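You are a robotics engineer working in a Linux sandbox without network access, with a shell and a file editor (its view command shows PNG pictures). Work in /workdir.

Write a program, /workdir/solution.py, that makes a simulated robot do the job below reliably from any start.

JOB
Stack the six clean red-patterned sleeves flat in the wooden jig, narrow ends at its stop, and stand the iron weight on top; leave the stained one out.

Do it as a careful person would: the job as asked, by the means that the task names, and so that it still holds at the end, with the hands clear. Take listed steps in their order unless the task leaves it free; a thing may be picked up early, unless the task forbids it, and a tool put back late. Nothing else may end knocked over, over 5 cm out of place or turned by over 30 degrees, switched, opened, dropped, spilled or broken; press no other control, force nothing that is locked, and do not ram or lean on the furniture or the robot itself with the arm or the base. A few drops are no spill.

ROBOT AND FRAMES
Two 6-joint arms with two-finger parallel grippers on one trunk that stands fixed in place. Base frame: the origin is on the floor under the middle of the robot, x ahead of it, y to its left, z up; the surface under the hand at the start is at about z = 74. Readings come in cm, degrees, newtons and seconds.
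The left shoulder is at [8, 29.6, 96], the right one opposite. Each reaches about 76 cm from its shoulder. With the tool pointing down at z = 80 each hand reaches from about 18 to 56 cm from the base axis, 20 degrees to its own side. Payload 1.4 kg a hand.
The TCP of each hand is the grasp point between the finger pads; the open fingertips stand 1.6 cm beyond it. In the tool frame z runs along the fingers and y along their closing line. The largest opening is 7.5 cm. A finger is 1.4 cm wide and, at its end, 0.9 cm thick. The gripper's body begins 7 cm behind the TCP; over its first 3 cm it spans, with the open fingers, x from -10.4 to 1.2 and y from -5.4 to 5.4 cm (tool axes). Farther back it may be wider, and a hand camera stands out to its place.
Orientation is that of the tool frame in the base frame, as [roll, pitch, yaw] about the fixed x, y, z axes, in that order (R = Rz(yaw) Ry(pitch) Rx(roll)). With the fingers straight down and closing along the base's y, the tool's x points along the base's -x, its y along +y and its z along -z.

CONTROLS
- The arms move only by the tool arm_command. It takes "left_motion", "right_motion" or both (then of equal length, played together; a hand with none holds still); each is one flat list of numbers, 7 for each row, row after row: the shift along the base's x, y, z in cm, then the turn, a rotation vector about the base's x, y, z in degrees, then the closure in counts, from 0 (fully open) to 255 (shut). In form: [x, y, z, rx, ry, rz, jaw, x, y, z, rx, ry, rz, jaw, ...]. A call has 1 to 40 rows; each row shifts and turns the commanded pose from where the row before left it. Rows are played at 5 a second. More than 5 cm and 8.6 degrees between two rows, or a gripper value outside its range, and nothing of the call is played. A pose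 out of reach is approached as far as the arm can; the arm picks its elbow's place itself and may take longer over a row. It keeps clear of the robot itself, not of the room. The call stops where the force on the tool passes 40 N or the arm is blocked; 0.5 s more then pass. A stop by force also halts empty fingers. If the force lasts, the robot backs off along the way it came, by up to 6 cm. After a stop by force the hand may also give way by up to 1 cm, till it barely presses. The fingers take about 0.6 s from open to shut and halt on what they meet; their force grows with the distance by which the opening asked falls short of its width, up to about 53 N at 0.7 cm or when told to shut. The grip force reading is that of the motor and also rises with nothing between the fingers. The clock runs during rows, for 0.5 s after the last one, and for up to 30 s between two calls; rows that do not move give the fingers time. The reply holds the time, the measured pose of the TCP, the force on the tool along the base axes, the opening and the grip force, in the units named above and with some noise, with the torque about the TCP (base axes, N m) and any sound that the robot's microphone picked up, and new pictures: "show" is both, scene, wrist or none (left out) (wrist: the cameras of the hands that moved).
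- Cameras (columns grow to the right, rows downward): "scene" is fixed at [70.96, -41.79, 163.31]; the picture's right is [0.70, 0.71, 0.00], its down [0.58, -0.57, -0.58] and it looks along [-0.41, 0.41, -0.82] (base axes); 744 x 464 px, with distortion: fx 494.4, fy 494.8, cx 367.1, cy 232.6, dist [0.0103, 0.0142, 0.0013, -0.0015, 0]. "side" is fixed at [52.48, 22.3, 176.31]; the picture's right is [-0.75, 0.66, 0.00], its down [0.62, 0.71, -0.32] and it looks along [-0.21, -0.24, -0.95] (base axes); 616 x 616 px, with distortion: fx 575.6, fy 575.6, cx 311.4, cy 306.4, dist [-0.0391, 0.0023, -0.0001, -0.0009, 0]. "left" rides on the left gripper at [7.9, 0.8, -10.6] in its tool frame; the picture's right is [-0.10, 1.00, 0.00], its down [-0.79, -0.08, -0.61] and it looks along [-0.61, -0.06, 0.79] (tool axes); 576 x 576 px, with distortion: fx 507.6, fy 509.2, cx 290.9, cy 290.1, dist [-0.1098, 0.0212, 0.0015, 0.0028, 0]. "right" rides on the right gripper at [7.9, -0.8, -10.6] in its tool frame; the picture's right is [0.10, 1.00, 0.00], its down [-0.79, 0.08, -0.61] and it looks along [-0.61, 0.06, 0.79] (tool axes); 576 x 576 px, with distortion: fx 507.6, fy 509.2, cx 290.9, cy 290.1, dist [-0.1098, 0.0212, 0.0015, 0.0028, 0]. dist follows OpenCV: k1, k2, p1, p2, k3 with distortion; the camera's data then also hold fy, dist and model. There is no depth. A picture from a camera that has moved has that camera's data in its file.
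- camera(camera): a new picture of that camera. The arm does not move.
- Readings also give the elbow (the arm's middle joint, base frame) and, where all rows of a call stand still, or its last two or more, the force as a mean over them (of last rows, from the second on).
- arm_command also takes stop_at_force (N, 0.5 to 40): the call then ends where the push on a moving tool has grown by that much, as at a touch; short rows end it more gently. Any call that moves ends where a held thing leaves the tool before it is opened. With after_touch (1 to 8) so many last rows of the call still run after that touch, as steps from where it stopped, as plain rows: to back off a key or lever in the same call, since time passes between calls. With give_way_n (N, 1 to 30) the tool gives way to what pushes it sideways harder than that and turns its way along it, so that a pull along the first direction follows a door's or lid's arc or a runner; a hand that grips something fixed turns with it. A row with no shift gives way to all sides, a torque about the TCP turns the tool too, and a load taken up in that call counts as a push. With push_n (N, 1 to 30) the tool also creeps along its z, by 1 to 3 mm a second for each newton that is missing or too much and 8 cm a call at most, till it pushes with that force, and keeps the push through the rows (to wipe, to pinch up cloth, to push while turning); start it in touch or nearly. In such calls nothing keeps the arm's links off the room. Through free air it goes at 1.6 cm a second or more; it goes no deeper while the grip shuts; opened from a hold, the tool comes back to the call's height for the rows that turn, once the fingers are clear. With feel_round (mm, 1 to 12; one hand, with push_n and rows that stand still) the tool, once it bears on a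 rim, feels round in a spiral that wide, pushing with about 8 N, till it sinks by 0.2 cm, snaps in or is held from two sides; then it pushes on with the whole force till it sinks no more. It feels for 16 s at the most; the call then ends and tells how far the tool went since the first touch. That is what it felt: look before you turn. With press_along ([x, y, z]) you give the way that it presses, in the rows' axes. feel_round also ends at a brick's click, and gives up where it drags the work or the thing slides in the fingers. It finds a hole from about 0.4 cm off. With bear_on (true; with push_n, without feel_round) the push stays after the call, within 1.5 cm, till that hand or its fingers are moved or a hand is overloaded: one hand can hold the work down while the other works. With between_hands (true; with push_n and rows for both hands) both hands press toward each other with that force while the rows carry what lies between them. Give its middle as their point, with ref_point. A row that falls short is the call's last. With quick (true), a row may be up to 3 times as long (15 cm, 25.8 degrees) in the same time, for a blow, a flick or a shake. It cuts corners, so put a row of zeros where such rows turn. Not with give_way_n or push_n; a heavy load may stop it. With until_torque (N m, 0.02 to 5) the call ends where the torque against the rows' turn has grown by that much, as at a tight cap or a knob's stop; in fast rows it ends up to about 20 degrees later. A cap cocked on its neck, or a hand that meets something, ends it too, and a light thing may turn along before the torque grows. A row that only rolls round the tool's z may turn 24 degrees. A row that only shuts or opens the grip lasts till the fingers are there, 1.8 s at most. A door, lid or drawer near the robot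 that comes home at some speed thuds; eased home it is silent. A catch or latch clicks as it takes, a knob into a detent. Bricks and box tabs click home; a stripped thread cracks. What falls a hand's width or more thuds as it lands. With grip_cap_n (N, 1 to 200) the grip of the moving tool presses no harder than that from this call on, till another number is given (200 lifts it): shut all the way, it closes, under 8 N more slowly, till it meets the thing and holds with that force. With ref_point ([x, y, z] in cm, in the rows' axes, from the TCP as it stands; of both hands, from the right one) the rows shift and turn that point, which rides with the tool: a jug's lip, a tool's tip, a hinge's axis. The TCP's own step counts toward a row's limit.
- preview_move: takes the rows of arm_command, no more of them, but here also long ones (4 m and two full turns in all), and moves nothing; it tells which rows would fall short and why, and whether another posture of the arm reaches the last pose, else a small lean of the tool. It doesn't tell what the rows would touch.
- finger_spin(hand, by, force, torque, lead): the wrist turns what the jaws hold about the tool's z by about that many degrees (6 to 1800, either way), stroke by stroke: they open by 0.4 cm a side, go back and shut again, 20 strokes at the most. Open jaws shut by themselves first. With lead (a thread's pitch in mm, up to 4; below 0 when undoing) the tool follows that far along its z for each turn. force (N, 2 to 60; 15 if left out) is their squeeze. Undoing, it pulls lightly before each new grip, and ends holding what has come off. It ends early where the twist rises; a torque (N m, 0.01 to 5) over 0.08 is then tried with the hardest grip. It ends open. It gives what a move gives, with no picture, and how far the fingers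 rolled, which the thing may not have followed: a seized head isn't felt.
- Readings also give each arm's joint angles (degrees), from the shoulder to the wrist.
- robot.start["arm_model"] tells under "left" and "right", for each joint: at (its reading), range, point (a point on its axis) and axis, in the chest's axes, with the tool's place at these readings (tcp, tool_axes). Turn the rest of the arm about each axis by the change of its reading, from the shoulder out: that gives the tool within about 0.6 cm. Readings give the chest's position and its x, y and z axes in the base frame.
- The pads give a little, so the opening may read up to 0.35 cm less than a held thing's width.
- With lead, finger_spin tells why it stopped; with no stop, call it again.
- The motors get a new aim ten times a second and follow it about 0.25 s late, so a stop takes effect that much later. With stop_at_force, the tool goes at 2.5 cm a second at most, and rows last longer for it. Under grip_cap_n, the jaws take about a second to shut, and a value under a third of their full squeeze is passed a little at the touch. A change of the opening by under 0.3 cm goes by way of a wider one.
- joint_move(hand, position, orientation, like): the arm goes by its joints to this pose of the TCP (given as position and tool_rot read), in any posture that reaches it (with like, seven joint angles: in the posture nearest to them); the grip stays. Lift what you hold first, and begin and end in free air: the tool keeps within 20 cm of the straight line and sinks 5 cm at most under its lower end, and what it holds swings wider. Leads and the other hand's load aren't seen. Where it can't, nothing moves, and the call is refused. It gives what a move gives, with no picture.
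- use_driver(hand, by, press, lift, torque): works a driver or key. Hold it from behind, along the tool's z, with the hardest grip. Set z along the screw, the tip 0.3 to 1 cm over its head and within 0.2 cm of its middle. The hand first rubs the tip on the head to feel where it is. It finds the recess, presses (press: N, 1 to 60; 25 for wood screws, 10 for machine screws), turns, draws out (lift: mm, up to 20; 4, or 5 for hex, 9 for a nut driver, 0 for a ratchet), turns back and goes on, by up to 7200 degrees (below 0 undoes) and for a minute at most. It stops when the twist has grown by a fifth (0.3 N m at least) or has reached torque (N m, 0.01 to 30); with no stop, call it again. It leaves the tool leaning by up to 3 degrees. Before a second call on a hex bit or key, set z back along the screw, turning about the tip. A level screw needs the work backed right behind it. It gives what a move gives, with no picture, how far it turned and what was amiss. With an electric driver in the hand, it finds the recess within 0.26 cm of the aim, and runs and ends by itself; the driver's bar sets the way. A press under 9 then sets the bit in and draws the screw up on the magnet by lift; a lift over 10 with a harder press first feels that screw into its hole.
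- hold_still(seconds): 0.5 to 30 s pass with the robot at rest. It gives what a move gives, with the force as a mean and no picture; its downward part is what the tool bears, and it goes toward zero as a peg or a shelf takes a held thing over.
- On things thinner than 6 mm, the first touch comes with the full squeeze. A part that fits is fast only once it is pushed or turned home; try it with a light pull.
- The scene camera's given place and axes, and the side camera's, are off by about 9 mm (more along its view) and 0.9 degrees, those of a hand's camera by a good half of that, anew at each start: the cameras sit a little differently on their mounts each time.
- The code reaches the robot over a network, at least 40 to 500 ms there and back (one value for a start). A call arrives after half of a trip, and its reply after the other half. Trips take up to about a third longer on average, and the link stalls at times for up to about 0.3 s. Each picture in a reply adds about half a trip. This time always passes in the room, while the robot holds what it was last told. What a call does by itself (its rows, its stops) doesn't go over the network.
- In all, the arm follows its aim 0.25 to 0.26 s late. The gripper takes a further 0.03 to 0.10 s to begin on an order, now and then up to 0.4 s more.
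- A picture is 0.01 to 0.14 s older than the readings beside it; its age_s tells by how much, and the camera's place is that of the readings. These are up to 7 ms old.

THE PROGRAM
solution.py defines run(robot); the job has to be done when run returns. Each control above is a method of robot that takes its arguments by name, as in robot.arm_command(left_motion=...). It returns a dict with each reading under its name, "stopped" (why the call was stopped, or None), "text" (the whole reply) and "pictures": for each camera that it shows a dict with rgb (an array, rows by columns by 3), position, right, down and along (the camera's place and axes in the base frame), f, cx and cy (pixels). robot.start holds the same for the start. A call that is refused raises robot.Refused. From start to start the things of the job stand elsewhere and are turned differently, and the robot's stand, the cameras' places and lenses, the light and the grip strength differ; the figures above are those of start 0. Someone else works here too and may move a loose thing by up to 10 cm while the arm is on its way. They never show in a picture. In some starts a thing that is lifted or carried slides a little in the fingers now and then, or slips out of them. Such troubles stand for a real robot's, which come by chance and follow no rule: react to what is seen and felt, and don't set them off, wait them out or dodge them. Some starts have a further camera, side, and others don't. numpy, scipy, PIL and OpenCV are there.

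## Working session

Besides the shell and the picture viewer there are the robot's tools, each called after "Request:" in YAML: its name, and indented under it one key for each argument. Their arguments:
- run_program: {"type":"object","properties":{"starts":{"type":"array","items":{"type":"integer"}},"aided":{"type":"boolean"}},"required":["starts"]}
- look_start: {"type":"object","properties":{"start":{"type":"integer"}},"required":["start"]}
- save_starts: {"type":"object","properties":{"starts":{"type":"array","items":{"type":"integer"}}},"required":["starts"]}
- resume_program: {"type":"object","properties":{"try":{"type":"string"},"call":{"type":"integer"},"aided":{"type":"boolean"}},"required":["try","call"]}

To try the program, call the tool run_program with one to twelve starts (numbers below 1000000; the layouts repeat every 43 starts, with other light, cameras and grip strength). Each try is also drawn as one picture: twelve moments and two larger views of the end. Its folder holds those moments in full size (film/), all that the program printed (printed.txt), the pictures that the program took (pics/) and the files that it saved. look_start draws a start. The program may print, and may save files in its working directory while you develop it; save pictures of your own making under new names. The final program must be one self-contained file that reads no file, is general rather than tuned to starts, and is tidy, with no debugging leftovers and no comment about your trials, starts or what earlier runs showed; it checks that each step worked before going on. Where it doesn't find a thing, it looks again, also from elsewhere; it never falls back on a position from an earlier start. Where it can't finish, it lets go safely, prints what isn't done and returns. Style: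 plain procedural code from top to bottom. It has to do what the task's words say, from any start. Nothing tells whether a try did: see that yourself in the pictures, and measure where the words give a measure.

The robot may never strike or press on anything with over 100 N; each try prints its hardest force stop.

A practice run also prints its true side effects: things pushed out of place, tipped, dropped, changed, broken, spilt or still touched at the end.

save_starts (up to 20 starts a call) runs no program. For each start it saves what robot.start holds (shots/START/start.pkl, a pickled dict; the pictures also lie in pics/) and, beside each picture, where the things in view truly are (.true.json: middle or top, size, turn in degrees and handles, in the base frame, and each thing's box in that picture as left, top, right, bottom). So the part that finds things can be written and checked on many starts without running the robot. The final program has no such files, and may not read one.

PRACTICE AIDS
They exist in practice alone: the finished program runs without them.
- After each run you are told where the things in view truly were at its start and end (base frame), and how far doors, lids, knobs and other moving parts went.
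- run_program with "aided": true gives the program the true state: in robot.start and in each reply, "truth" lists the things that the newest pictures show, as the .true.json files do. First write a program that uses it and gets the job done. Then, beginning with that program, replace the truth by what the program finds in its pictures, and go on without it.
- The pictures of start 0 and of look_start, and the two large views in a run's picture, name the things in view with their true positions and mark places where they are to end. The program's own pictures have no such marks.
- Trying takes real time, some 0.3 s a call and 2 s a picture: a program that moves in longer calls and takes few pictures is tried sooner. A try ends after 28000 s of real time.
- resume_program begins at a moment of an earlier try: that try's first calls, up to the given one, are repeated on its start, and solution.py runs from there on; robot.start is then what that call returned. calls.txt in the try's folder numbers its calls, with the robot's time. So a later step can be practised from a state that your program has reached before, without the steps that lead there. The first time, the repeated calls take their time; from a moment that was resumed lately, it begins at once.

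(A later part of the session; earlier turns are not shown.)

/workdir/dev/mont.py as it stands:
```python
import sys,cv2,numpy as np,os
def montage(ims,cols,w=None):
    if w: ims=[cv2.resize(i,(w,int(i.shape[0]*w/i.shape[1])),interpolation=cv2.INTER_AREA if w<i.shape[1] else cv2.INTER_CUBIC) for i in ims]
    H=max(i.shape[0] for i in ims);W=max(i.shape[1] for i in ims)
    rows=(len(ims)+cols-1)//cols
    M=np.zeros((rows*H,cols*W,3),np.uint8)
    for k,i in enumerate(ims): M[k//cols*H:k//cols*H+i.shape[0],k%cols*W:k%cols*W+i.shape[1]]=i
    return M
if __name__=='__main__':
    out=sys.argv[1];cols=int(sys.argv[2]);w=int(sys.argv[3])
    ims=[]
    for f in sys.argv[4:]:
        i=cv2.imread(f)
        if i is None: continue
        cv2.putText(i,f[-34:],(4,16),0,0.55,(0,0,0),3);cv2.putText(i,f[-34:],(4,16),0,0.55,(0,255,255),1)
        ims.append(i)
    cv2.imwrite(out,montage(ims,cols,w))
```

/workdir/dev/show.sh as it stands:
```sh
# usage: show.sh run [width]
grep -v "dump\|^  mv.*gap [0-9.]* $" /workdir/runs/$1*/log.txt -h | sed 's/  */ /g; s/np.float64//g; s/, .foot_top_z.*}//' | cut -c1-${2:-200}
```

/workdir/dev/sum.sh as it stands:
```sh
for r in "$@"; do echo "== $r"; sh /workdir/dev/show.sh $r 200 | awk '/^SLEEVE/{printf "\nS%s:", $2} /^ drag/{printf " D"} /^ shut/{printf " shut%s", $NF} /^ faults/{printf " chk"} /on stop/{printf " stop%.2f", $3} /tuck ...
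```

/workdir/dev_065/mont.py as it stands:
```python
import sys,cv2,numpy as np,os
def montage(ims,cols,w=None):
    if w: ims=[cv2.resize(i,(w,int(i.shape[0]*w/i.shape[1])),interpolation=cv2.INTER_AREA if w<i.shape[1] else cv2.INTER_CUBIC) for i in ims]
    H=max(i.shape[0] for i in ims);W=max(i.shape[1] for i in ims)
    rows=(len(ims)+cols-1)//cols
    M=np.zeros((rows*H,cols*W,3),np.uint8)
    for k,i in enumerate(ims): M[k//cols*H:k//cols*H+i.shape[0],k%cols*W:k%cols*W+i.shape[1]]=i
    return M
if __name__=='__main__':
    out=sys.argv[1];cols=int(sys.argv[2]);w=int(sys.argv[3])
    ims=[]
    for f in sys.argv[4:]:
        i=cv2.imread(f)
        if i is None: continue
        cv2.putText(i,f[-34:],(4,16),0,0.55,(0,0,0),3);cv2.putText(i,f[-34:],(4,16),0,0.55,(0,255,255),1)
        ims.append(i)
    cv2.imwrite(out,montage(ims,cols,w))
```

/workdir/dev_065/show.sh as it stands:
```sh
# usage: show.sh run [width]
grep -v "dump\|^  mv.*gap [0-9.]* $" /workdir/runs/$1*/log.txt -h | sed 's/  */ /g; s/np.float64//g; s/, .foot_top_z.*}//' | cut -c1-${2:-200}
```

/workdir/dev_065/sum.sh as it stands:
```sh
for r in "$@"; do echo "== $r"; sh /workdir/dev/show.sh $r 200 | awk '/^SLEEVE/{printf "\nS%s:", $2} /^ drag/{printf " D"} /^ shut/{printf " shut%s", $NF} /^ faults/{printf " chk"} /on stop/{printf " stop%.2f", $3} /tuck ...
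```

View /workdir/dev/a.png

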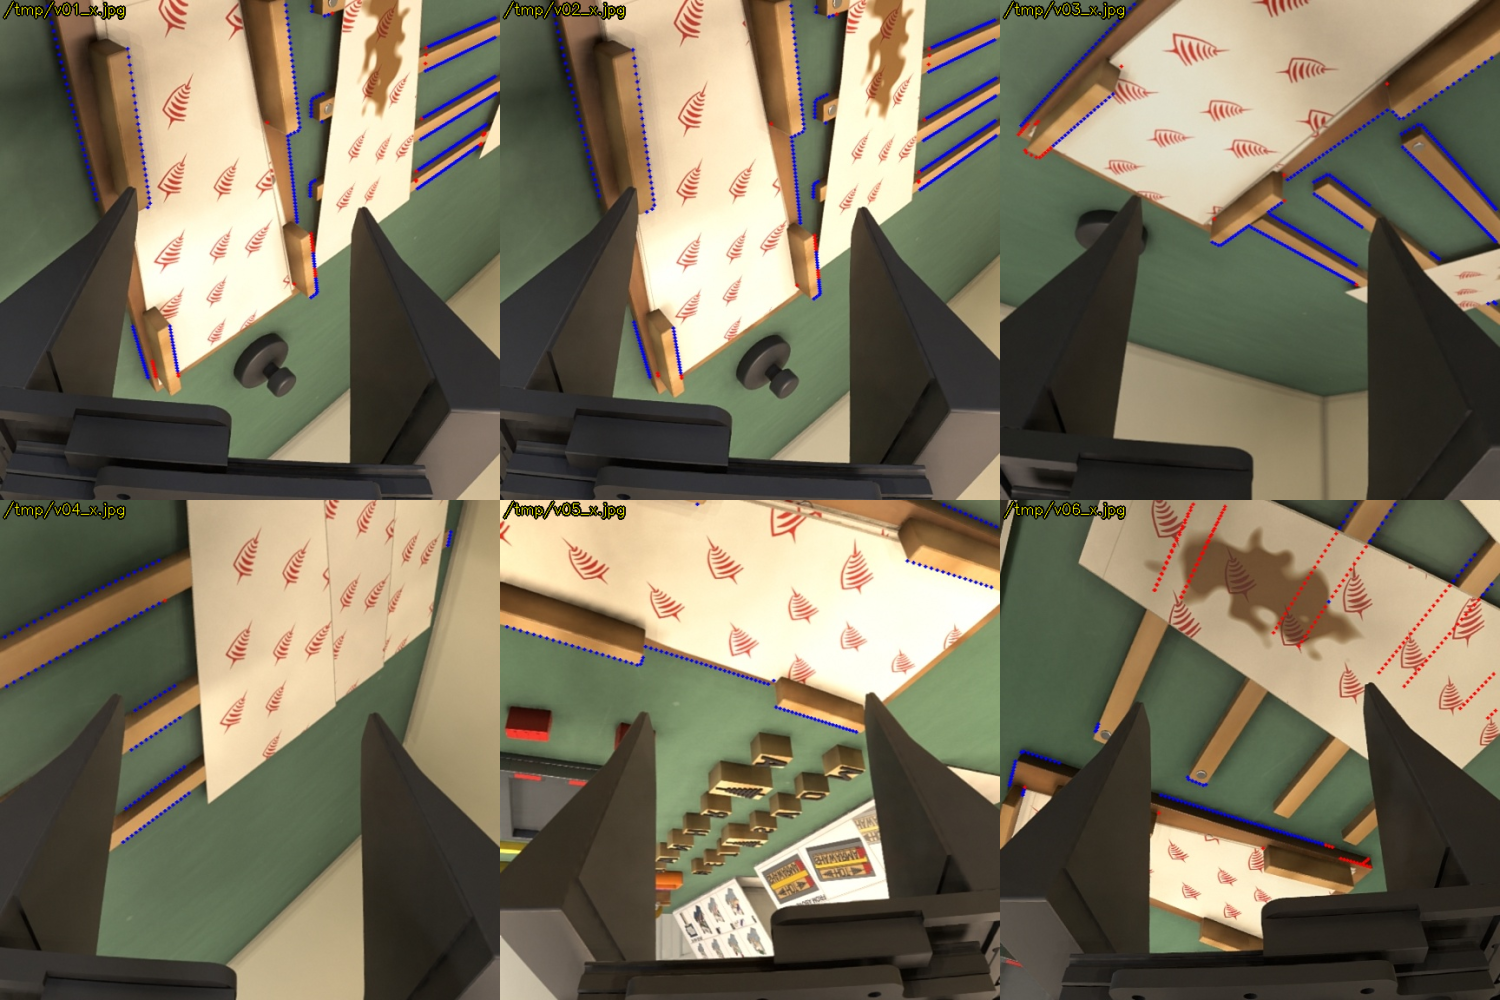

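Request:
run_program:
  starts: [55,63,86,87,90,91,95,99,100,105]

```text
start 55: the program ran to its end; ended at 513 s after 277 calls; force stops 0; side effects: none; picture: runs/072_start55/film.png
truly, at the start (base frame, cm): red-patterned sleeve middle [33.4, 34.2, 75.0]; red-patterned sleeve middle [33.7, 26.9, 75.0]; red-patterned sleeve middle [34.0, 20.1, 75.0]; red-patterned sleeve middle [33.4, 12.9, 75.0]; red-patterned sleeve middle [34.0, -1.1, 75.0]; red-patterned sleeve middle [33.4, -8.2, 75.0]; round iron weight middle [59.0, -15.3, 76.3], turned -180.0 degrees; red locking key middle [23.5, -42.0, 75.0], turned -83.0 degrees; red locking key middle [31.5, -42.0, 75.0], turned -98.0 degrees; steel printing frame middle [26.0, -59.5, 74.9], turned -90.0 degrees; spit picture block middle [42.8, -46.5, 75.2], turned -2.0 degrees; stained red-patterned sleeve middle [33.7, 6.1, 75.0]; letter a block middle [42.8, -40.0, 75.2], turned -87.0 degrees; letter r block middle [42.8, -53.0, 75.2], turned -96.0 degrees; letter o block middle [50.5, -45.6, 75.2], turned -85.0 degrees; letter m block middle [50.5, -40.0, 75.2], turned -94.0 degrees
truly, at the end (base frame, cm): red-patterned sleeve middle [33.8, -24.5, 75.8]; red-patterned sleeve middle [33.5, -24.4, 75.6]; red-patterned sleeve middle [33.5, -24.4, 75.4]; red-patterned sleeve middle [33.6, -24.5, 75.3]; red-patterned sleeve middle [33.5, -24.9, 75.3]; red-patterned sleeve middle [33.5, -24.3, 75.2]; round iron weight middle [32.0, -24.6, 77.8], turned -158.0 degrees; red locking key middle [23.5, -42.0, 75.0], turned -83.0 degrees; red locking key middle [31.5, -42.0, 75.0], turned -98.0 degrees; steel printing frame middle [26.0, -59.5, 74.9], turned -90.0 degrees; spit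 picture block middle [42.8, -46.5, 75.2], turned -2.0 degrees; letter a block middle [42.8, -40.0, 75.2], turned -87.0 degrees; letter r block middle [42.8, -53.0, 75.2], turned -96.0 degrees; letter o block middle [50.5, -45.6, 75.2], turned -85.0 degrees; letter a block middle [50.5, -51.1, 75.2], turned 88.0 degrees; letter m block middle [50.5, -40.0, 75.2], turned -94.0 degrees

start 63: the program ran to its end; ended at 449 s after 255 calls; force stops 1, the hardest at 40 N; side effects: none; picture: runs/072_start63/film.png
truly, at the start (base frame, cm): red-patterned sleeve middle [33.4, 39.2, 75.0]; red-patterned sleeve middle [33.7, 31.9, 75.0]; red-patterned sleeve middle [34.0, 25.1, 75.0]; red-patterned sleeve middle [33.4, 17.9, 75.0]; red-patterned sleeve middle [34.0, 3.9, 75.0]; red-patterned sleeve middle [33.4, -3.2, 75.0]; round iron weight middle [58.4, -16.3, 76.3], turned -80.0 degrees; red locking key middle [31.5, -37.0, 75.0], turned -98.0 degrees; red locking key middle [23.5, -37.0, 75.0], turned -83.0 degrees; stained red-patterned sleeve middle [33.7, 11.1, 75.0]; steel printing frame middle [26.0, -54.5, 74.9], turned -90.0 degrees; spit picture block middle [42.8, -41.5, 75.2], turned -2.0 degrees; letter r block middle [42.8, -48.0, 75.2], turned -96.0 degrees; letter a block middle [42.8, -35.0, 75.2], turned -87.0 degrees; letter o block middle [50.5, -40.6, 75.2], turned -85.0 degrees; letter a block middle [50.5, -46.1, 75.2], turned 88.0 degrees
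truly, at the end (base frame, cm): red-patterned sleeve middle [33.5, -19.9, 75.5]; red-patterned sleeve middle [33.5, -19.5, 75.5]; red-patterned sleeve middle [33.5, -19.3, 75.4]; red-patterned sleeve middle [33.5, -19.6, 75.3]; red-patterned sleeve middle [33.4, -19.9, 75.3]; red-patterned sleeve middle [33.5, -19.5, 75.2]; round iron weight middle [33.1, -19.4, 77.8], turned -49.0 degrees; red locking key middle [23.5, -37.0, 75.0], turned -83.0 degrees; red locking key middle [31.5, -37.0, 75.0], turned -98.0 degrees; steel printing frame middle [26.0, -54.5, 74.9], turned -90.0 degrees; spit picture block middle [42.8, -41.5, 75.2], turned -2.0 degrees; letter r block middle [42.8, -48.0, 75.2], turned -96.0 degrees; letter a block middle [42.8, -35.0, 75.2], turned -87.0 degrees; letter a block middle [50.5, -46.1, 75.2], turned 88.0 degrees; letter o block middle [50.5, -40.6, 75.2], turned -85.0 degrees; letter s block middle [50.5, -51.7, 75.2], turned -93.0 degrees

start 86: the program ran to its end; ended at 303 s after 166 calls; force stops 1, the hardest at 40 N; side effects: none; picture: runs/072_start86/film.png
truly, at the start (base frame, cm): red-patterned sleeve middle [38.4, 39.2, 75.0]; red-patterned sleeve middle [38.7, 31.9, 75.0]; red-patterned sleeve middle [39.0, 25.1, 75.0]; red-patterned sleeve middle [38.4, 17.9, 75.0]; red-patterned sleeve middle [39.0, 3.9, 75.0]; red-patterned sleeve middle [38.4, -3.2, 75.0]; round iron weight middle [55.5, -6.6, 76.3], turned -180.0 degrees; red locking key middle [28.5, -37.0, 75.0], turned -83.0 degrees; red locking key middle [36.5, -37.0, 75.0], turned -98.0 degrees; steel printing frame middle [31.0, -54.5, 74.9], turned -90.0 degrees; spit picture block middle [47.8, -41.5, 75.2], turned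 -2.0 degrees; letter r block middle [47.8, -48.0, 75.2], turned -96.0 degrees; letter a block middle [47.8, -35.0, 75.2], turned -87.0 degrees; stained red-patterned sleeve middle [38.7, 11.1, 75.0]; letter o block middle [55.5, -40.6, 75.2], turned -85.0 degrees; letter a block middle [55.5, -46.1, 75.2], turned 88.0 degrees
truly, at the end (base frame, cm): red-patterned sleeve middle [38.4, 39.2, 75.0]; red-patterned sleeve middle [38.8, 31.9, 75.0]; red-patterned sleeve middle [39.3, 20.2, 75.1]; red-patterned sleeve middle [38.7, -19.8, 75.4]; red-patterned sleeve middle [38.4, -19.9, 75.3]; red-patterned sleeve middle [38.4, -19.1, 75.2]; round iron weight middle [55.5, -6.6, 76.3], turned -180.0 degrees; red locking key middle [28.5, -37.0, 75.0], turned -83.0 degrees; steel printing frame middle [31.0, -54.5, 74.9], turned -90.0 degrees; red locking key middle [36.5, -37.0, 75.0], turned -98.0 degrees; letter r block middle [47.8, -48.0, 75.2], turned -96.0 degrees; spit picture block middle [47.8, -41.5, 75.2], turned -2.0 degrees; letter a block middle [47.8, -35.0, 75.2], turned -87.0 degrees; letter a block middle [55.5, -46.1, 75.2], turned 88.0 degrees; letter o block middle [55.5, -40.6, 75.2], turned -85.0 degrees; letter s block middle [55.5, -51.7, 75.2], turned -93.0 degrees
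Not done: stacking the clean sleeves and standing the weight on them, because sleeve 5 of the row does not slide.

start 87: the program ran to its end; ended at 604 s after 272 calls; force stops 1, the hardest at 40 N; side effects: none; picture: runs/072_start87/film.png
truly, at the start (base frame, cm): red-patterned sleeve middle [43.4, 39.2, 75.0]; red-patterned sleeve middle [43.7, 31.9, 75.0]; red-patterned sleeve middle [44.0, 25.1, 75.0]; red-patterned sleeve middle [43.4, 17.9, 75.0]; red-patterned sleeve middle [44.0, 3.9, 75.0]; red-patterned sleeve middle [43.4, -3.2, 75.0]; round iron weight middle [63.7, -15.8, 76.3], turned -60.0 degrees; red locking key middle [33.5, -37.0, 75.0], turned -83.0 degrees; stained red-patterned sleeve middle [43.7, 11.1, 75.0]; steel printing frame middle [36.0, -54.5, 74.9], turned -90.0 degrees; red locking key middle [41.5, -37.0, 75.0], turned -98.0 degrees; spit picture block middle [52.8, -41.5, 75.2], turned -2.0 degrees; letter r block middle [52.8, -48.0, 75.2], turned -96.0 degrees; letter a block middle [52.8, -35.0, 75.2], turned -87.0 degrees; yellow spacing bar middle [38.5, -72.0, 74.6], turned 2.0 degrees; letter a block middle [60.5, -46.1, 75.2], turned 88.0 degrees
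truly, at the end (base frame, cm): red-patterned sleeve middle [43.7, -19.8, 75.5]; red-patterned sleeve middle [43.4, -19.8, 75.5]; red-patterned sleeve middle [43.4, -19.7, 75.4]; red-patterned sleeve middle [43.5, -19.8, 75.3]; red-patterned sleeve middle [43.4, -19.9, 75.3]; red-patterned sleeve middle [43.5, -19.8, 75.2]; round iron weight middle [43.9, -19.1, 77.8], turned -58.0 degrees; red locking key middle [33.5, -37.0, 75.0], turned -83.0 degrees; steel printing frame middle [36.0, -54.5, 74.9], turned -90.0 degrees; red locking key middle [41.5, -37.0, 75.0], turned -98.0 degrees; spit picture block middle [52.8, -41.5, 75.2], turned -2.0 degrees; letter r block middle [52.8, -48.0, 75.2], turned -96.0 degrees; stained red-patterned sleeve middle [43.0, 10.7, 75.0]; letter a block middle [52.8, -35.0, 75.2], turned -87.0 degrees; yellow spacing bar middle [38.5, -72.0, 74.6], turned 2.0 degrees; letter a block middle [60.5, -46.1, 75.2], turned 88.0 degrees

start 90: the program ran to its end; ended at 617 s after 292 calls; force stops 0; side effects: none; picture: runs/072_start90/film.png
truly, at the start (base frame, cm): red-patterned sleeve middle [38.4, 49.2, 75.0]; red-patterned sleeve middle [38.7, 41.9, 75.0]; red-patterned sleeve middle [39.0, 35.1, 75.0]; red-patterned sleeve middle [38.4, 27.9, 75.0]; red-patterned sleeve middle [39.0, 14.0, 75.0]; red-patterned sleeve middle [38.4, 6.9, 75.0]; round iron weight middle [58.3, 2.4, 76.3], turned 34.0 degrees; steel printing frame middle [31.0, -44.5, 74.9], turned -90.0 degrees; red locking key middle [28.5, -27.0, 75.0], turned -83.0 degrees; red locking key middle [36.5, -27.0, 75.0], turned -98.0 degrees; stained red-patterned sleeve middle [38.7, 21.2, 75.0]; letter r block middle [47.8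, -38.0, 75.2], turned -96.0 degrees; spit picture block middle [47.8, -31.5, 75.2], turned -2.0 degrees; letter a block middle [47.8, -25.0, 75.2], turned -87.0 degrees; letter a block middle [55.5, -36.1, 75.2], turned 88.0 degrees; letter s block middle [55.5, -41.7, 75.2], turned -93.0 degrees
truly, at the end (base frame, cm): red-patterned sleeve middle [38.4, -9.4, 75.5]; red-patterned sleeve middle [38.4, -9.4, 75.5]; red-patterned sleeve middle [38.6, -9.7, 75.4]; red-patterned sleeve middle [38.6, -9.7, 75.3]; red-patterned sleeve middle [38.5, -9.9, 75.3]; red-patterned sleeve middle [38.5, -9.7, 75.2]; round iron weight middle [38.2, -10.2, 77.8], turned 11.0 degrees; steel printing frame middle [31.0, -44.5, 74.9], turned -90.0 degrees; red locking key middle [28.5, -27.0, 75.0], turned -83.0 degrees; yellow spacing bar middle [33.5, -62.0, 74.6], turned 2.0 degrees; red locking key middle [36.5, -27.0, 75.0], turned -98.0 degrees; letter r block middle [47.8, -38.0, 75.2], turned -96.0 degrees; spit picture block middle [47.8, -31.5, 75.2], turned -2.0 degrees; stained red-patterned sleeve middle [38.2, 20.7, 75.0]; spit picture block middle [55.5, -47.3, 75.2], turned 3.0 degrees; letter a block middle [47.8, -25.0, 75.2], turned -87.0 degrees

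start 91: the program ran to its end; ended at 453 s after 247 calls; force stops 0; side effects: none; picture: runs/072_start91/film.png
truly, at the start (base frame, cm): red-patterned sleeve middle [43.4, 34.2, 75.0]; red-patterned sleeve middle [43.7, 26.9, 75.0]; red-patterned sleeve middle [44.0, 20.1, 75.0]; red-patterned sleeve middle [43.4, 12.9, 75.0]; red-patterned sleeve middle [44.0, -1.1, 75.0]; red-patterned sleeve middle [43.4, -8.2, 75.0]; round iron weight middle [73.0, -17.4, 76.3], turned -16.0 degrees; red locking key middle [33.5, -42.0, 75.0], turned -83.0 degrees; red locking key middle [41.5, -42.0, 75.0], turned -98.0 degrees; steel printing frame middle [36.0, -59.5, 74.9], turned -90.0 degrees; stained red-patterned sleeve middle [43.7, 6.1, 75.0]; spit picture block middle [52.8, -46.5, 75.2], turned -2.0 degrees; letter a block middle [52.8, -40.0, 75.2], turned -87.0 degrees; letter r block middle [52.8, -53.0, 75.2], turned -96.0 degrees; letter o block middle [60.5, -45.6, 75.2], turned -85.0 degrees; yellow spacing bar middle [38.5, -77.0, 74.6], turned 2.0 degrees
truly, at the end (base frame, cm): red-patterned sleeve middle [43.5, -24.6, 75.5]; red-patterned sleeve middle [43.4, -24.8, 75.5]; red-patterned sleeve middle [43.5, -24.7, 75.4]; red-patterned sleeve middle [43.5, -24.7, 75.3]; red-patterned sleeve middle [43.4, -24.9, 75.3]; red-patterned sleeve middle [43.5, -24.3, 75.2]; round iron weight middle [43.1, -24.0, 77.8], turned -7.0 degrees; red locking key middle [33.5, -42.0, 75.0], turned -83.0 degrees; red locking key middle [41.5, -42.0, 75.0], turned -98.0 degrees; steel printing frame middle [36.0, -59.5, 74.9], turned -90.0 degrees; spit picture block middle [52.8, -46.5, 75.2], turned -2.0 degrees; letter a block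 middle [52.8, -40.0, 75.2], turned -87.0 degrees; letter r block middle [52.8, -53.0, 75.2], turned -96.0 degrees; stained red-patterned sleeve middle [43.3, 5.8, 75.0]; letter o block middle [60.5, -45.6, 75.2], turned -85.0 degrees; letter m block middle [60.5, -40.0, 75.2], turned -94.0 degrees

start 95: the program ran to its end; ended at 550 s after 305 calls; force stops 0; side effects: none; picture: runs/072_start95/film.png
truly, at the start (base frame, cm): red-patterned sleeve middle [43.4, 44.2, 75.0]; red-patterned sleeve middle [43.7, 36.9, 75.0]; red-patterned sleeve middle [44.0, 30.1, 75.0]; red-patterned sleeve middle [43.4, 22.9, 75.0]; red-patterned sleeve middle [44.0, 8.9, 75.0]; red-patterned sleeve middle [43.4, 1.8, 75.0]; round iron weight middle [70.0, -17.4, 76.3], turned 96.0 degrees; red locking key middle [33.5, -32.0, 75.0], turned -83.0 degrees; steel printing frame middle [36.0, -49.5, 74.9], turned -90.0 degrees; red locking key middle [41.5, -32.0, 75.0], turned -98.0 degrees; stained red-patterned sleeve middle [43.7, 16.1, 75.0]; letter r block middle [52.8, -43.0, 75.2], turned -96.0 degrees; spit picture block middle [52.8, -36.5, 75.2], turned -2.0 degrees; letter a block middle [52.8, -30.0, 75.2], turned -87.0 degrees; yellow spacing bar middle [38.5, -67.0, 74.6], turned 2.0 degrees; letter a block middle [60.5, -41.1, 75.2], turned 88.0 degrees
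truly, at the end (base frame, cm): red-patterned sleeve middle [43.5, -14.8, 75.5]; red-patterned sleeve middle [43.4, -14.9, 75.5]; red-patterned sleeve middle [43.5, -14.7, 75.4]; red-patterned sleeve middle [43.4, -15.0, 75.3]; red-patterned sleeve middle [43.4, -14.9, 75.3]; red-patterned sleeve middle [43.5, -14.5, 75.2]; round iron weight middle [43.5, -13.9, 77.8], turned 97.0 degrees; steel printing frame middle [36.0, -49.5, 74.9], turned -90.0 degrees; red locking key middle [33.5, -32.0, 75.0], turned -83.0 degrees; red locking key middle [41.5, -32.0, 75.0], turned -98.0 degrees; yellow spacing bar middle [38.5, -67.0, 74.6], turned 2.0 degrees; letter r block middle [52.8, -43.0, 75.2], turned -96.0 degrees; spit picture block middle [52.8, -36.5, 75.2], turned -2.0 degrees; stained red-patterned sleeve middle [43.2, 15.7, 75.0]; letter a block middle [52.8, -30.0, 75.2], turned -87.0 degrees; letter s block middle [60.5, -46.7, 75.2], turned -93.0 degrees

start 99: the program ran to its end; ended at 526 s after 276 calls; force stops 0; side effects: none; picture: runs/072_start99/film.png
truly, at the start (base frame, cm): red-patterned sleeve middle [43.4, 49.2, 75.0]; red-patterned sleeve middle [43.7, 41.9, 75.0]; red-patterned sleeve middle [44.0, 35.1, 75.0]; red-patterned sleeve middle [43.4, 27.9, 75.0]; red-patterned sleeve middle [44.0, 13.9, 75.0]; red-patterned sleeve middle [43.4, 6.8, 75.0]; round iron weight middle [64.6, 9.7, 76.3], turned 29.0 degrees; steel printing frame middle [36.0, -44.5, 74.9], turned -90.0 degrees; red locking key middle [33.5, -27.0, 75.0], turned -83.0 degrees; red locking key middle [41.5, -27.0, 75.0], turned -98.0 degrees; stained red-patterned sleeve middle [43.7, 21.1, 75.0]; letter r block middle [52.8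, -38.0, 75.2], turned -96.0 degrees; spit picture block middle [52.8, -31.5, 75.2], turned -2.0 degrees; letter a block middle [52.8, -25.0, 75.2], turned -87.0 degrees; yellow spacing bar middle [38.5, -62.0, 74.6], turned 2.0 degrees; letter a block middle [60.5, -36.1, 75.2], turned 88.0 degrees
truly, at the end (base frame, cm): red-patterned sleeve middle [43.5, -9.9, 75.5]; red-patterned sleeve middle [43.5, -9.4, 75.5]; red-patterned sleeve middle [43.4, -9.4, 75.4]; red-patterned sleeve middle [43.5, -9.7, 75.3]; red-patterned sleeve middle [43.6, -9.9, 75.3]; red-patterned sleeve middle [43.5, -9.6, 75.2]; round iron weight middle [43.1, -9.8, 77.8], turned 1.0 degrees; steel printing frame middle [36.0, -44.5, 74.9], turned -90.0 degrees; red locking key middle [33.5, -27.0, 75.0], turned -83.0 degrees; yellow spacing bar middle [38.5, -62.0, 74.6], turned 2.0 degrees; red locking key middle [41.5, -27.0, 75.0], turned -98.0 degrees; stained red-patterned sleeve middle [43.3, 20.9, 75.0]; letter r block middle [52.8, -38.0, 75.2], turned -96.0 degrees; spit picture block middle [52.8, -31.5, 75.2], turned -2.0 degrees; letter a block middle [52.8, -25.0, 75.2], turned -87.0 degrees; spit picture block middle [60.5, -47.3, 75.2], turned 3.0 degrees

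start 100: the program ran to its end; ended at 576 s after 266 calls; force stops 0; side effects: none; picture: runs/072_start100/film.png
truly, at the start (base frame, cm): red-patterned sleeve middle [38.4, 44.2, 75.0]; red-patterned sleeve middle [38.7, 36.9, 75.0]; red-patterned sleeve middle [39.0, 30.1, 75.0]; red-patterned sleeve middle [38.4, 22.9, 75.0]; red-patterned sleeve middle [39.0, 9.0, 75.0]; red-patterned sleeve middle [38.4, 1.9, 75.0]; round iron weight middle [66.6, -4.7, 76.3], turned -130.0 degrees; red locking key middle [28.5, -32.0, 75.0], turned -83.0 degrees; stained red-patterned sleeve middle [38.7, 16.2, 75.0]; steel printing frame middle [31.0, -49.5, 74.9], turned -90.0 degrees; red locking key middle [36.5, -32.0, 75.0], turned -98.0 degrees; letter r block middle [47.8, -43.0, 75.2], turned -96.0 degrees; spit picture block middle [47.8, -36.5, 75.2], turned -2.0 degrees; letter a block middle [47.8, -30.0, 75.2], turned -87.0 degrees; letter a block middle [55.5, -41.1, 75.2], turned 88.0 degrees; letter o block middle [55.5, -35.5, 75.2], turned -85.0 degrees
truly, at the end (base frame, cm): red-patterned sleeve middle [38.8, -14.7, 75.5]; red-patterned sleeve middle [38.5, -14.5, 75.5]; red-patterned sleeve middle [38.5, -14.6, 75.4]; red-patterned sleeve middle [38.5, -14.5, 75.3]; red-patterned sleeve middle [38.5, -14.8, 75.3]; red-patterned sleeve middle [38.5, -14.5, 75.2]; round iron weight middle [37.7, -14.3, 77.8], turned -126.0 degrees; steel printing frame middle [31.0, -49.5, 74.9], turned -90.0 degrees; red locking key middle [28.5, -32.0, 75.0], turned -83.0 degrees; red locking key middle [36.5, -32.0, 75.0], turned -98.0 degrees; letter r block middle [47.8, -43.0, 75.2], turned -96.0 degrees; spit picture block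 middle [47.8, -36.5, 75.2], turned -2.0 degrees; yellow spacing bar middle [33.5, -67.0, 74.6], turned 2.0 degrees; letter a block middle [47.8, -30.0, 75.2], turned -87.0 degrees; stained red-patterned sleeve middle [38.6, 15.5, 75.0]; letter s block middle [55.5, -46.7, 75.2], turned -93.0 degrees

start 105: the program ran to its end; ended at 445 s after 241 calls; force stops 0; side effects: none; picture: runs/072_start105/film.png
truly, at the start (base frame, cm): red-patterned sleeve middle [38.4, 34.2, 75.0]; red-patterned sleeve middle [38.7, 26.9, 75.0]; red-patterned sleeve middle [39.0, 20.1, 75.0]; red-patterned sleeve middle [38.4, 12.9, 75.0]; red-patterned sleeve middle [39.0, -1.1, 75.0]; red-patterned sleeve middle [38.4, -8.2, 75.0]; round iron weight middle [65.2, -14.1, 76.3], turned 87.0 degrees; red locking key middle [28.5, -42.0, 75.0], turned -83.0 degrees; stained red-patterned sleeve middle [38.7, 6.1, 75.0]; red locking key middle [36.5, -42.0, 75.0], turned -98.0 degrees; steel printing frame middle [31.0, -59.5, 74.9], turned -90.0 degrees; spit picture block middle [47.8, -46.5, 75.2], turned -2.0 degrees; letter a block middle [47.8, -40.0, 75.2], turned -87.0 degrees; letter r block middle [47.8, -53.0, 75.2], turned -96.0 degrees; letter o block middle [55.5, -45.6, 75.2], turned -85.0 degrees; letter m block middle [55.5, -40.0, 75.2], turned -94.0 degrees
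truly, at the end (base frame, cm): red-patterned sleeve middle [38.5, -24.6, 75.5]; red-patterned sleeve middle [38.5, -24.7, 75.5]; red-patterned sleeve middle [38.5, -24.4, 75.4]; red-patterned sleeve middle [38.5, -24.5, 75.3]; red-patterned sleeve middle [38.5, -24.9, 75.3]; red-patterned sleeve middle [38.4, -24.5, 75.2]; round iron weight middle [37.7, -24.1, 77.8], turned 83.0 degrees; red locking key middle [28.5, -42.0, 75.0], turned -83.0 degrees; red locking key middle [36.5, -42.0, 75.0], turned -98.0 degrees; steel printing frame middle [31.0, -59.5, 74.9], turned -90.0 degrees; letter a block middle [47.8, -40.0, 75.2], turned -87.0 degrees; spit picture block middle [47.8, -46.5, 75.2], turned -2.0 degrees; stained red-patterned sleeve middle [38.1, 5.5, 75.0]; letter o block middle [55.5, -45.6, 75.2], turned -85.0 degrees; letter m block middle [55.5, -40.0, 75.2], turned -94.0 degrees; letter a block middle [55.5, -51.1, 75.2], turned 88.0 degrees
```

```bash
cd /workdir; sh dev/sum.sh 072_start55 072_start63 072_start86 072_start87 072_start90 072_start91 072_start95 072_start99 072_start100 072_start105 | tr '\n' ' ' | sed 's/==/\n==/g' | cut -c1-520; echo; grep -v dump runs/072_start86/log.txt | awk '/SLEEVE 4/{p=1} p' | cut -c1-200 | head -120
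```

```text
== 072_start55  S0: shut0.14 chk stop0.00 S1: shut0.13 chk stop0.00 S2: D D S3: shut0.14 chk stop0.00 S4: shut0.15 chk stop0.00 S5: D D D shut0.16 chk D chk D chk D chk stop0.00 S6: D D D shut0.15 chk stop0.00 D D W: knob knob STOPPED RESYNC STOPPED W: knob knob W: 
== 072_start63  S0: shut0.17 STOPPED RESYNC STOPPED chk stop0.00 S1: shut0.16 chk stop0.00 S2: D D S3: shut0.13 chk D chk stop0.00 S4: shut0.15 chk stop0.00 S5: D D D shut0.14 chk stop0.00 S6: D D D shut0.14 chk stop0.00 D D W: knob knob W: 
== 072_start86  S0: shut0.15 chk stop0.00 S1: shut0.18 chk stop0.00 S2: D D S3: shut0.14 chk stop0.00 S4: D HOOKED HOOKED D D D D D D D D D STOPPED RESYNC STOPPED Not done: stacking the clean sleeves and standing the weight on them, because sleeve 5 of the row does not slide. 
== 072_start87  S0: shut0.13 STOPPED RESYNC STOPPED chk stop0.00 S1: shut0.16 chk stop0.00 S2: D D S3: shut0.12 chk stop0.00 S4: D D D shut0.14 chk stop0.00 S5: D D D shut0.15 chk stop0.00 S6: D D D shut0.14 chk stop0.00 D D W: knob knob W: 
== 072_start90  S0: shut0.14 chk stop0.00 S1: shut0.15 chk stop0.00 S2: D D S3: D shut0.11 chk stop0.00 S4: D D shut0.17 chk stop0.00 S5: D D D shut0.16 chk stop0.00 S6: D D D D D shut0.16 chk stop0.00 D D W: knob knob W: 
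== 072_start91  S0: shut0.14 chk stop0.00 S1: shut0.16 chk stop0.00 S2: D D S3: shut0.1 chk stop0.00 S4: shut0.14 chk stop0.00 S5: D D D shut0.16 chk D chk stop0.00 S6: D D D shut0.13 chk stop0.00 D D W: knob knob W: 
== 072_start95  S0: shut0.18 chk stop0.00 S1: shut0.12 chk stop0.00 S2: D D S3: D D shut0.13 chk stop0.00 S4: D D shut0.16 chk stop0.00 S5: D D D shut0.17 chk D chk stop0.00 S6: D D D D shut0.16 chk stop0.00 D D W: knob knob STOPPED RESYNC STOPPED W: knob knob W: 
== 072_start99  S0: shut0.15 chk stop0.00 S1: shut0.14 chk stop0.00 S2: D D S3: D shut0.12 chk stop0.00 S4: D D shut0.16 chk stop0.00 S5: D D D shut0.16 chk stop0.00 S6: D D D D shut0.17 chk stop0.00 D D W: knob knob W: 
== 072_start100  S0: shut0.14 chk stop0.00 S1: shut0.14 chk D chk stop0.00 S2: D D S3: shut0.15 chk stop0.00 S4: D D shut0.17 chk stop0.00 S5: D D D shut0.19 chk stop0.00 S6: D D D shut0.12 chk stop0.00 D D W: knob knob W: 
== 072_start105  S0: shut0.14 chk stop0.00 S1: shut0.14 chk stop0.00 S2: D D S3: shut0.11 chk stop0.00 S4: shut0.17 chk stop0.00 S5: D D D shut0.16 chk stop0.00 S6: D D D shut0.16 chk stop0.00 D D W: knob knob W: 

SLEEVE 4
  mv r t 154.3 err [-0.08 -0.07 -0.14] [ 0.07 -0.02 -0.09] F [-0.7  1.3 -2.1] gap 7.51 
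  mv l t 156.3 err [ 0.7  -0.19 -0.04] [-0.32 -0.47 -0.24] F [2.5 1.1 3.3] gap 7.5 
   cam [0. 0. 0.] [ 0.35  0.    0.94 -0.37  0.58  0.33] 191 1.01
   sleeve 4 [ 0.55 43.65 -0.41] [ 0.05  0.01 -0.02 -0.31  0.15 -0.14] 194 [1.02 1.01] blot 0.0
   drag [-0.66 -6.63  0.41] [10.81 -1.5   0.  ] (0, -8, np.float64(-19.34010016101527))
  mv l t 158.2 err [-0.75  0.16  0.43] [0.47 1.17 0.25] F [1.1 0.2 2.2] gap 0.02 
  mv l t 159.4 err [-0.19  0.16  0.37] [0.2  0.09 0.06] F [-0.5 -1.3  3. ] gap 0.02 
  mv l t 160.8 err [-0.32  0.04  0.81] [ 0.14  0.22 -0.16] F [-1.4  1.4 10.4] gap 0.02 
   touch [-0.33  0.04  0.44] -0.36819828320660686
  mv l t 162.1 err [0.62 1.22 0.86] [ 0.41  0.12 -0.2 ] F [ 7.7  5.6 11.3] gap 0.02 
     short [-0.12 -1.34  0.  ] [ 7.7  5.6 11.3]
  mv l t 163.9 err [0.95 4.54 0.85] [ 1.93 -0.18  3.08] F [-5.  22.2 10.2] gap 0.02 
     short [-0.36 -3.72  0.  ] [-5.  22.2 10.2]
  mv l t 165.1 err [-0.35  0.25 -2.8 ] [2.5  0.66 2.49] F [  3.9  -4.3 -15.1] gap 0.02 
   HOOKED 0
  mv l t 166.7 err [-0.84  0.11 -1.16] [ 0.92  1.96 -0.07] F [ 3.3 -1.4 -7.3] gap 1.01 
   HOOKED 1
  mv l t 168.3 err [-0.46  0.1  -0.29] [0.34 0.68 0.11] F [-0.9 -1.1 -3.6] gap 0.0 
  mv l t 170.2 err [-0.52  0.44 -0.29] [ 0.71  0.34 -0.15] F [-0.6  1.5 -3.2] gap 7.49 
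   cam [0. 0. 0.] [ 0.12  0.    0.04  0.09 -0.3   0.17] 118 0.73
   cam [ 0.3 -1.5  0. ] [ 0.11  0.    0.05  0.17 -0.32  0.21] 117 0.73
   cam [ 1. -5. -4.] [ 0.12  0.    0.05  0.14 -0.31  0.19] 118 0.73
   sleeve 4 [ 0.57 39.83 -2.74] [-0.01 -0.01 -0.02 -0.04 -0.02  0.05] 198 [0.88 0.1 ] blot 8.875
  mv l t 173.5 err [ 0.07  0.06 -0.02] [ 0.1  -0.31  0.13] F [-0.4  1.1 -2.2] gap 7.49 
   cam [0. 0. 0.] [ 0.04  0.    0.06  0.34 -0.15  0.07] 163 0.81
   cam [0.  0.6 0. ] [ 0.04  0.    0.08  0.42 -0.15  0.09] 163 0.81
   cam [ 1. -5. -4.] [ 0.07 -4.02 -0.07 -0.62 -0.15 -0.12] 196 0.81
   sleeve 4 [ 0.65 44.22 -0.85] [-0.01 -0.02 -0.01 -0.01 -0.01  0.01] 362 [0.99 1.  ] blot 0.0
   drag [-0.62 -6.97  0.85] [10.72 -1.5   0.  ] (0, -8, np.float64(-18.283063335115653))
  mv l t 176.5 err [-0.26  0.15  0.07] [0.16 0.66 0.36] F [ 0.4 -0.3  2.1] gap 0.0 
  mv l t 177.7 err [ 0.2  -0.05  0.19] [-0.14 -0.29 -0.35] F [-0.4 -0.8  2.6] gap 0.0 
  mv l t 179.1 err [ 0.7  -0.15  0.81] [-0.33 -1.51  0.18] F [-1.1  0.3  7.4] gap 0.0 
   touch [ 0.75 -0.15  0.56] -0.25523421699857063
  mv l t 180.3 err [0.58 1.   0.87] [ 1.18 -1.02  0.91] F [-6.   6.7  5.4] gap 0.0 
     short [-0.08 -1.1  -0.  ] [-6.   6.7  5.4]
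  mv l t 181.9 err [0.92 4.12 0.86] [ 1.67 -1.08  2.37] F [-10.8  21.7   9.6] gap 0.0 
     short [-0.36 -3.45 -0.  ] [-10.8  21.7   9.6]
  mv l t 183.2 err [-0.74  0.05 -1.54] [0.87 2.08 0.8 ] F [-0.5 -1.  -8. ] gap 0.0 
  mv l t 185.0 err [ 0.04 -0.14  0.23] [0.11 0.09 0.2 ] F [-0.3  2.2 -2.6] gap 7.49 
   cam [0. 0. 0.] [-0.04  0.   -0.07 -0.19  0.18 -0.  ] 138 0.77
   cam [ 0.  -1.5  0. ] [-0.04  0.   -0.07 -0.22  0.18 -0.01] 138 0.77
   cam [ 0. -5.  0.] [-0.02 -6.95 -0.17 -0.91  0.12 -0.27] 206 0.95
   sleeve 4 [ 0.01 37.17 13.06] [ 0.01  0.02 -0.02 -0.11  0.02 -0.03] 242 [0.89 0.1 ] blot 2.5625
  mv l t 188.1 err [ 0.    0.04 -0.  ] [-0.06  0.05  0.49] F [-0.8 -0.2 -3. ] gap 7.49 
   cam [0. 0. 0.] [-0.04  0.    0.1   0.08 -0.13 -0.25] 170 0.82
   cam [0. 0. 0.] [-0.04  0.    0.1   0.05 -0.11 -0.26] 169 0.82
   cam [ 1. -5. -4.] [-0.01 -4.22 -0.06 -0.97 -0.13 -0.49] 203 0.82
   sleeve 4 [ 0.76 44.51 -3.08] [ 0.   -0.02 -0.03 -0.1  -0.01 -0.03] 358 [1.   1.01] blot 0.0
   drag [-0.4  -7.41  3.08] [10.68 -1.5   0.  ] (0, -8, np.float64(-16.25797115900124))
  mv l t 191.8 err [-0.55 -0.05  0.08] [0.19 0.79 0.28] F [ 1.8 -0.6  2. ] gap 0.02 
  mv l t 193.1 err [-0.03 -0.13  0.01] [-0.08 -0.28 -0.02] F [ 0.6 -1.   2.6] gap 0.02 
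  mv l t 194.5 err [ 0.15 -0.16  0.69] [-0.13 -0.69  0.09] F [-0.6 -1.6  8.8] gap 0.02 
   touch [ 0.18 -0.16  0.55] -0.14014669828708004
  mv l t 195.7 err [0.53 0.92 0.85] [ 2.26 -1.37  0.25] F [-0.1  3.   9.4] gap 0.02 
     short [-0.02 -1.03  0.  ] [-0.1  3.   9.4]
  mv l t 197.3 err [0.78 4.03 0.88] [ 2.58 -1.43  0.49] F [-12.5  22.1  10.5] gap 0.02 
     short [-0.26 -3.42 -0.  ] [-12.5  22.1  10.5]
  mv l t 198.5 err [-0.12 -0.11 -0.59] [0.46 0.04 0.12] F [-1.4 -0.1 -4.1] gap 0.02 
  mv l t 200.3 err [-0.02  0.   -0.14] [-0.05  0.44 -0.12] F [-0.8  2.4 -3.3] gap 7.49 
   cam [0. 0. 0.] [ 0.02  0.   -0.1   0.22 -0.    0.32] 128 0.77
   cam [ 0.  -1.5  0. ] [ 0.02  0.   -0.09  0.26  0.    0.33] 127 0.77
   cam [ 0. -5.  0.] [ 0.06 -6.92 -0.21 -0.7  -0.01  0.03] 195 0.92
   sleeve 4 [-0.08 37.96  9.19] [ 0.02 -0.02 -0.02 -0.22  0.06 -0.05] 232 [0.9  0.08] blot 2.125
  mv l t 203.4 err [ 0.14 -0.03 -0.03] [-0.04 -0.13 -0.09] F [-0.5  1.2 -3. ] gap 7.49 
   cam [0. 0. 0.] [ 0.03  0.    0.08 -0.11 -0.13  0.07] 169 0.82
   cam [0.  0.3 0. ] [ 0.03  0.    0.08 -0.1  -0.13  0.07] 169 0.82
   cam [ 0. -5.  0.] [ 0.06 -4.05 -0.06 -1.1  -0.13 -0.12] 201 0.81
   sleeve 4 [ 0.86 44.46 -5.35] [-0.    0.01 -0.02 -0.04 -0.03 -0.01] 344 [1. 1.] blot 0.0
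   drag [-0.17 -7.68  5.35] [10.67 -1.49  0.  ] (0, -8, np.float64(-14.645458883675634))
  mv l t 207.2 err [-0.17  0.04 -0.08] [0.29 0.42 0.35] F [ 0.6 -2.   1.3] gap 0.0 
  mv l t 208.2 err [-0.11  0.08 -0.06] [0.04 0.2  0.02] F [ 0.4 -1.   2.4] gap 0.0 
  mv l t 209.6 err [ 0.33 -0.15  0.68] [-0.09 -0.39 -0.17] F [-0.1  0.5  7.9] gap 0.0 
   touch [ 0.35 -0.12  0.54] -0.145034238599149
  mv l t 210.8 err [0.54 1.03 0.84] [ 1.89 -0.95  0.37] F [-0.1  5.   9.2] gap 0.0 
     short [-0.04 -1.14  0.  ] [-0.1  5.   9.2]
  mv l t 212.4 err [0.8  4.1  0.86] [ 2.53 -1.1   0.25] F [-11.8  21.7  10.1] gap 0.0 
     short [-0.28 -3.41 -0.  ] [-11.8  21.7  10.1]
  mv l t 213.7 err [0.65 0.02 0.24] [-0.   -1.41  0.71] F [-2.   0.6 -1.8] gap 0.0 
  mv l t 215.5 err [-0.05  0.09  0.22] [-0.1   0.21  0.23] F [ 0.3  1.  -3. ] gap 7.48 
   cam [0. 0. 0.] [-0.01  0.   -0.05 -0.01  0.18 -0.12] 134 0.74
   cam [ 0.  -1.2  0. ] [-0.    0.   -0.06 -0.03  0.18 -0.12] 134 0.74
   cam [ 0. -5.  0.] [ 0.02 -6.84 -0.19 -1.    0.08 -0.46] 180 0.87
   sleeve 4 [ 0.94 44.   -7.95] [-0.01 -0.51 -0.04  0.   -0.1  -0.  ] 297 [1.01 0.95] blot 0.0
   drag [ 0.07 -7.79  7.95] [10.71 -1.49  0.  ] (0, -8, np.float64(-13.300181777958086))
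  mv l t 218.5 err [-0.21 -0.   -0.02] [0.38 0.77 0.78] F [ 0.6 -0.8  1.8] gap 0.0 
  mv l t 219.7 err [ 0.3  -0.09 -0.1 ] [-0.07 -0.45  0.07] F [ 0.6 -1.4  2.4] gap 0.0 
  mv l t 221.1 err [ 0.13 -0.04  0.53] [-0.1  -0.54 -0.03] F [-0.3 -0.2  6.3] gap 0.0 
   touch [ 0.15 -0.02  0.37] -0.1598427567281362
  mv l t 222.3 err [0.49 0.84 0.89] [ 2.   -1.11 -0.18] F [ 1.   3.1 10. ] gap 0.0 
     short [ 0.01 -0.96 -0.  ] [ 1.   3.1 10. ]
  mv l t 223.9 err [0.7  3.72 0.89] [ 2.47 -1.18 -1.17] F [-9.5 18.9  9.8] gap 0.0 
     short [-0.2  -3.17 -0.  ] [-9.5 18.9  9.8]
  mv l t 225.2 err [ 0.46  0.05 -0.22] [ 0.03 -1.04  1.2 ] F [-1.  -1.1 -3. ] gap 0.0 
  mv l t 227.0 err [ 0.04  0.11 -0.08] [-0.04 -0.28 -0.13] F [ 0.6  1.1 -3. ] gap 7.52 
   cam [0. 0. 0.] [ 0.03  0.    0.01 -0.11  0.15 -0.06] 128 0.72
   cam [ 0.  -1.5  0. ] [ 0.04  0.    0.   -0.15  0.15 -0.08] 128 0.73
   cam [ 0.  -4.5  0. ] [ 0.04 -6.34 -0.1  -0.96  0.05 -0.3 ] 163 0.84
   sleeve 4 [  1.06  43.64 -10.21] [-0.03 -0.44  0.    0.16 -0.11  0.06] 285 [1. 1.] blot 0.0
   drag [ 0.27 -7.89 10.21] [10.73 -1.48  0.  ] (0, -8, np.float64(-12.050868587789438))
  mv l t 229.9 err [-0.49  0.4   0.09] [0.31 0.98 0.68] F [ 0.7 -0.4  1.9] gap 0.0 
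  mv l t 231.1 err [-0.03 -0.06  0.04] [ 0.12 -0.02 -0.6 ] F [1.6 0.2 2.3] gap 0.0 
  mv l t 232.5 err [-0.08  0.12  0.65] [0.12 0.08 0.2 ] F [-1.5  0.4  8.2] gap 0.0 
   touch [-0.1   0.11  0.32] -0.33017011619957937
  mv l t 233.8 err [0.51 0.83 0.88] [ 1.73 -0.54  0.12] F [ 4.2  3.7 11.6] gap 0.0 
     short [-0.02 -0.95 -0.  ] [ 4.2  3.7 11.6]
  mv l t 235.4 err [0.73 3.58 0.89] [ 2.62 -0.79 -1.71] F [-9.1 17.5  8.7] gap 0.0 
     short [-0.22 -3.04 -0.  ] [-9.1 17.5  8.7]
  mv l t 236.7 err [ 0.37 -0.13  0.18] [-0.08 -0.95  0.86] F [-0.9 -0.1 -2.2] gap 0.0 
  mv l t 238.3 err [-0.14 -0.1  -0.02] [ 0.15  0.24 -0.02] F [ 0.6  0.2 -3.6] gap 7.51 
   cam [0. 0. 0.] [ 0.05  0.   -0.01 -0.29  0.07 -0.  ] 131 0.72
   cam [ 0.  -1.5  0. ] [ 0.05  0.   -0.02 -0.33  0.07 -0.01] 131 0.72
   cam [ 0. -3.  0.] [ 0.06  0.   -0.03 -0.39  0.08 -0.03] 131 0.72
   sleeve 4 [ 0.02 39.42 -2.48] [ 0.01 -0.01 -0.03 -0.19  0.01 -0.05] 227 [0.9  0.13] blot 0.625
  mv l t 241.6 err [ 0.17 -0.01  0.26] [-0.31 -0.28  0.27] F [-1.2  0.  -3.1] gap 7.51 
   cam [0. 0. 0.] [-0.11  0.28  0.12  0.55 -0.12 -0.1 ] 148 0.74
   cam [0.  1.2 0. ] [-0.1   0.26  0.09  0.4  -0.11 -0.17] 147 0.75
   cam [ 0.  -4.5  0. ] [-0.05 -3.19 -0.15 -0.99 -0.15 -0.5 ] 171 0.71
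   sleeve 4 [  1.2   44.33 -12.32] [ 0.    0.08 -0.07 -0.14 -0.09 -0.1 ] 309 [1.   1.01] blot 0.0
   drag [ 0.56 -8.49 12.32] [10.71 -1.47  0.  ] (0, -8, np.float64(-9.582169282217636))
```

```bash
cd /workdir; ls runs/072_start86 | grep sleeve4 | tr '\n' ' '; python3 dev/mont.py dev/a.png 3 560 $(ls runs/072_start86/v*sleeve4.jpg | sed -n '1p;2p;3p;5p;9p;13p'); grep -v dump runs/072_start86/log.txt | awk '/SLEEVE 4/{p=1} p' | grep -vE "cam|mv" | cut -c1-200 | tail -32
```

```text
v14_sleeve4.jpg v15_sleeve4.jpg v16_sleeve4.jpg v17_sleeve4.jpg v18_sleeve4.jpg v19_sleeve4.jpg v20_sleeve4.jpg v21_sleeve4.jpg v22_sleeve4.jpg v23_sleeve4.jpg v24_sleeve4.jpg v25_sleeve4.jpg v26_sleeve4.jpg v27_sleeve4.jpg v28_sleeve4.jpg v30_sleeve4.jpg v32_sleeve4.jpg v34_sleeve4.jpg      short [-0.2  -3.17 -0.  ] [-9.5 18.9  9.8]
   sleeve 4 [  1.06  43.64 -10.21] [-0.03 -0.44  0.    0.16 -0.11  0.06] 285 [1. 1.] blot 0.0
   drag [ 0.27 -7.89 10.21] [10.73 -1.48  0.  ] (0, -8, np.float64(-12.050868587789438))
   touch [-0.1   0.11  0.32] -0.33017011619957937
     short [-0.02 -0.95 -0.  ] [ 4.2  3.7 11.6]
     short [-0.22 -3.04 -0.  ] [-9.1 17.5  8.7]
   sleeve 4 [ 0.02 39.42 -2.48] [ 0.01 -0.01 -0.03 -0.19  0.01 -0.05] 227 [0.9  0.13] blot 0.625
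   sleeve 4 [  1.2   44.33 -12.32] [ 0.    0.08 -0.07 -0.14 -0.09 -0.1 ] 309 [1.   1.01] blot 0.0
   drag [ 0.56 -8.49 12.32] [10.71 -1.47  0.  ] (0, -8, np.float64(-9.582169282217636))
   touch [0.12 0.04 0.46] -0.3824197037146717
     short [ 0.01 -0.98  0.  ] [ 3.9  2.4 12.5]
     short [-0.19 -3.14  0.  ] [-8.  18.5  9.6]
   sleeve 4 [ 0.31 40.96 -7.16] [ 0.03 -0.05 -0.06 -0.47  0.06 -0.11] 224 [0.92 0.19] blot 0.125
   sleeve 4 [  1.3  44.4 -14.5] [-0.    0.03 -0.06 -0.14 -0.08 -0.07] 298 [1.   1.01] blot 0.0
   drag [ 0.82 -8.78 14.5 ] [10.76 -1.45  0.  ] (0, -8, np.float64(-7.848949416447887))
   touch [-0.04  0.01  0.46] -0.23655988210061873
     short [ 0.01 -1.03  0.  ] [ 2.5  2.9 10.7]
     short [-0.17 -3.13  0.  ] [-9.3 19.4  8.4]
   sleeve 4 [ 0.2 40.9 -8.7] [ 0.03 -0.02 -0.06 -0.52  0.09 -0.14] 221 [0.92 0.17] blot 0.25
   sleeve 4 [  1.41  44.43 -16.66] [-0.03 -0.04 -0.03  0.03 -0.12 -0.01] 287 [1. 1.] blot 0.0
   drag [  2.49 -13.79  16.66] [10.8  -1.44  0.  ] (0, -8, np.float64(-10.14082830337809))
   touch [0.1  0.04 0.46] -0.2378860646767833
     short [-0.06 -1.88 -0.  ] [-7.8  9.6  8.6]
     short [ 0.13 -5.01 -0.  ] [-17.4  28.9   7.5]
   sleeve 4 [ -1.28  36.28 -15.87] [ 0.04 -0.01 -0.3  -0.21  0.16  0.07] 114 [0.59 0.09] blot 8.75
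   sleeve 4 [  7.09  42.25 -20.94] [-0.02  0.35 -0.17  0.59 -0.18  0.16] 301 [0.9 0.4] blot 0.0
   sleeve 4 [  1.7   45.37 -20.92] [-0.08  0.61 -0.29  0.19 -0.29  0.05] 345 [0.98 1.  ] blot 0.0
   drag [  3.52 -14.57  20.92] [10.87 -1.4   0.  ] (0, -8, np.float64(-5.679882018201187))
   touch [0.09 0.03 0.42] -0.23922730658040048
     short [ 0.01 -1.87 -0.  ] [-6.2  8.3  8.4]
   RESYNC 7.3 ['stopped in row 8 (left hand): the force on the tool passed its limit at 40 N (the readings are from after the stop); the commanded pose is now the measured one']
     short [-0.05 -6.04 -0.  ] [-0.5  0.9  0.2]
```

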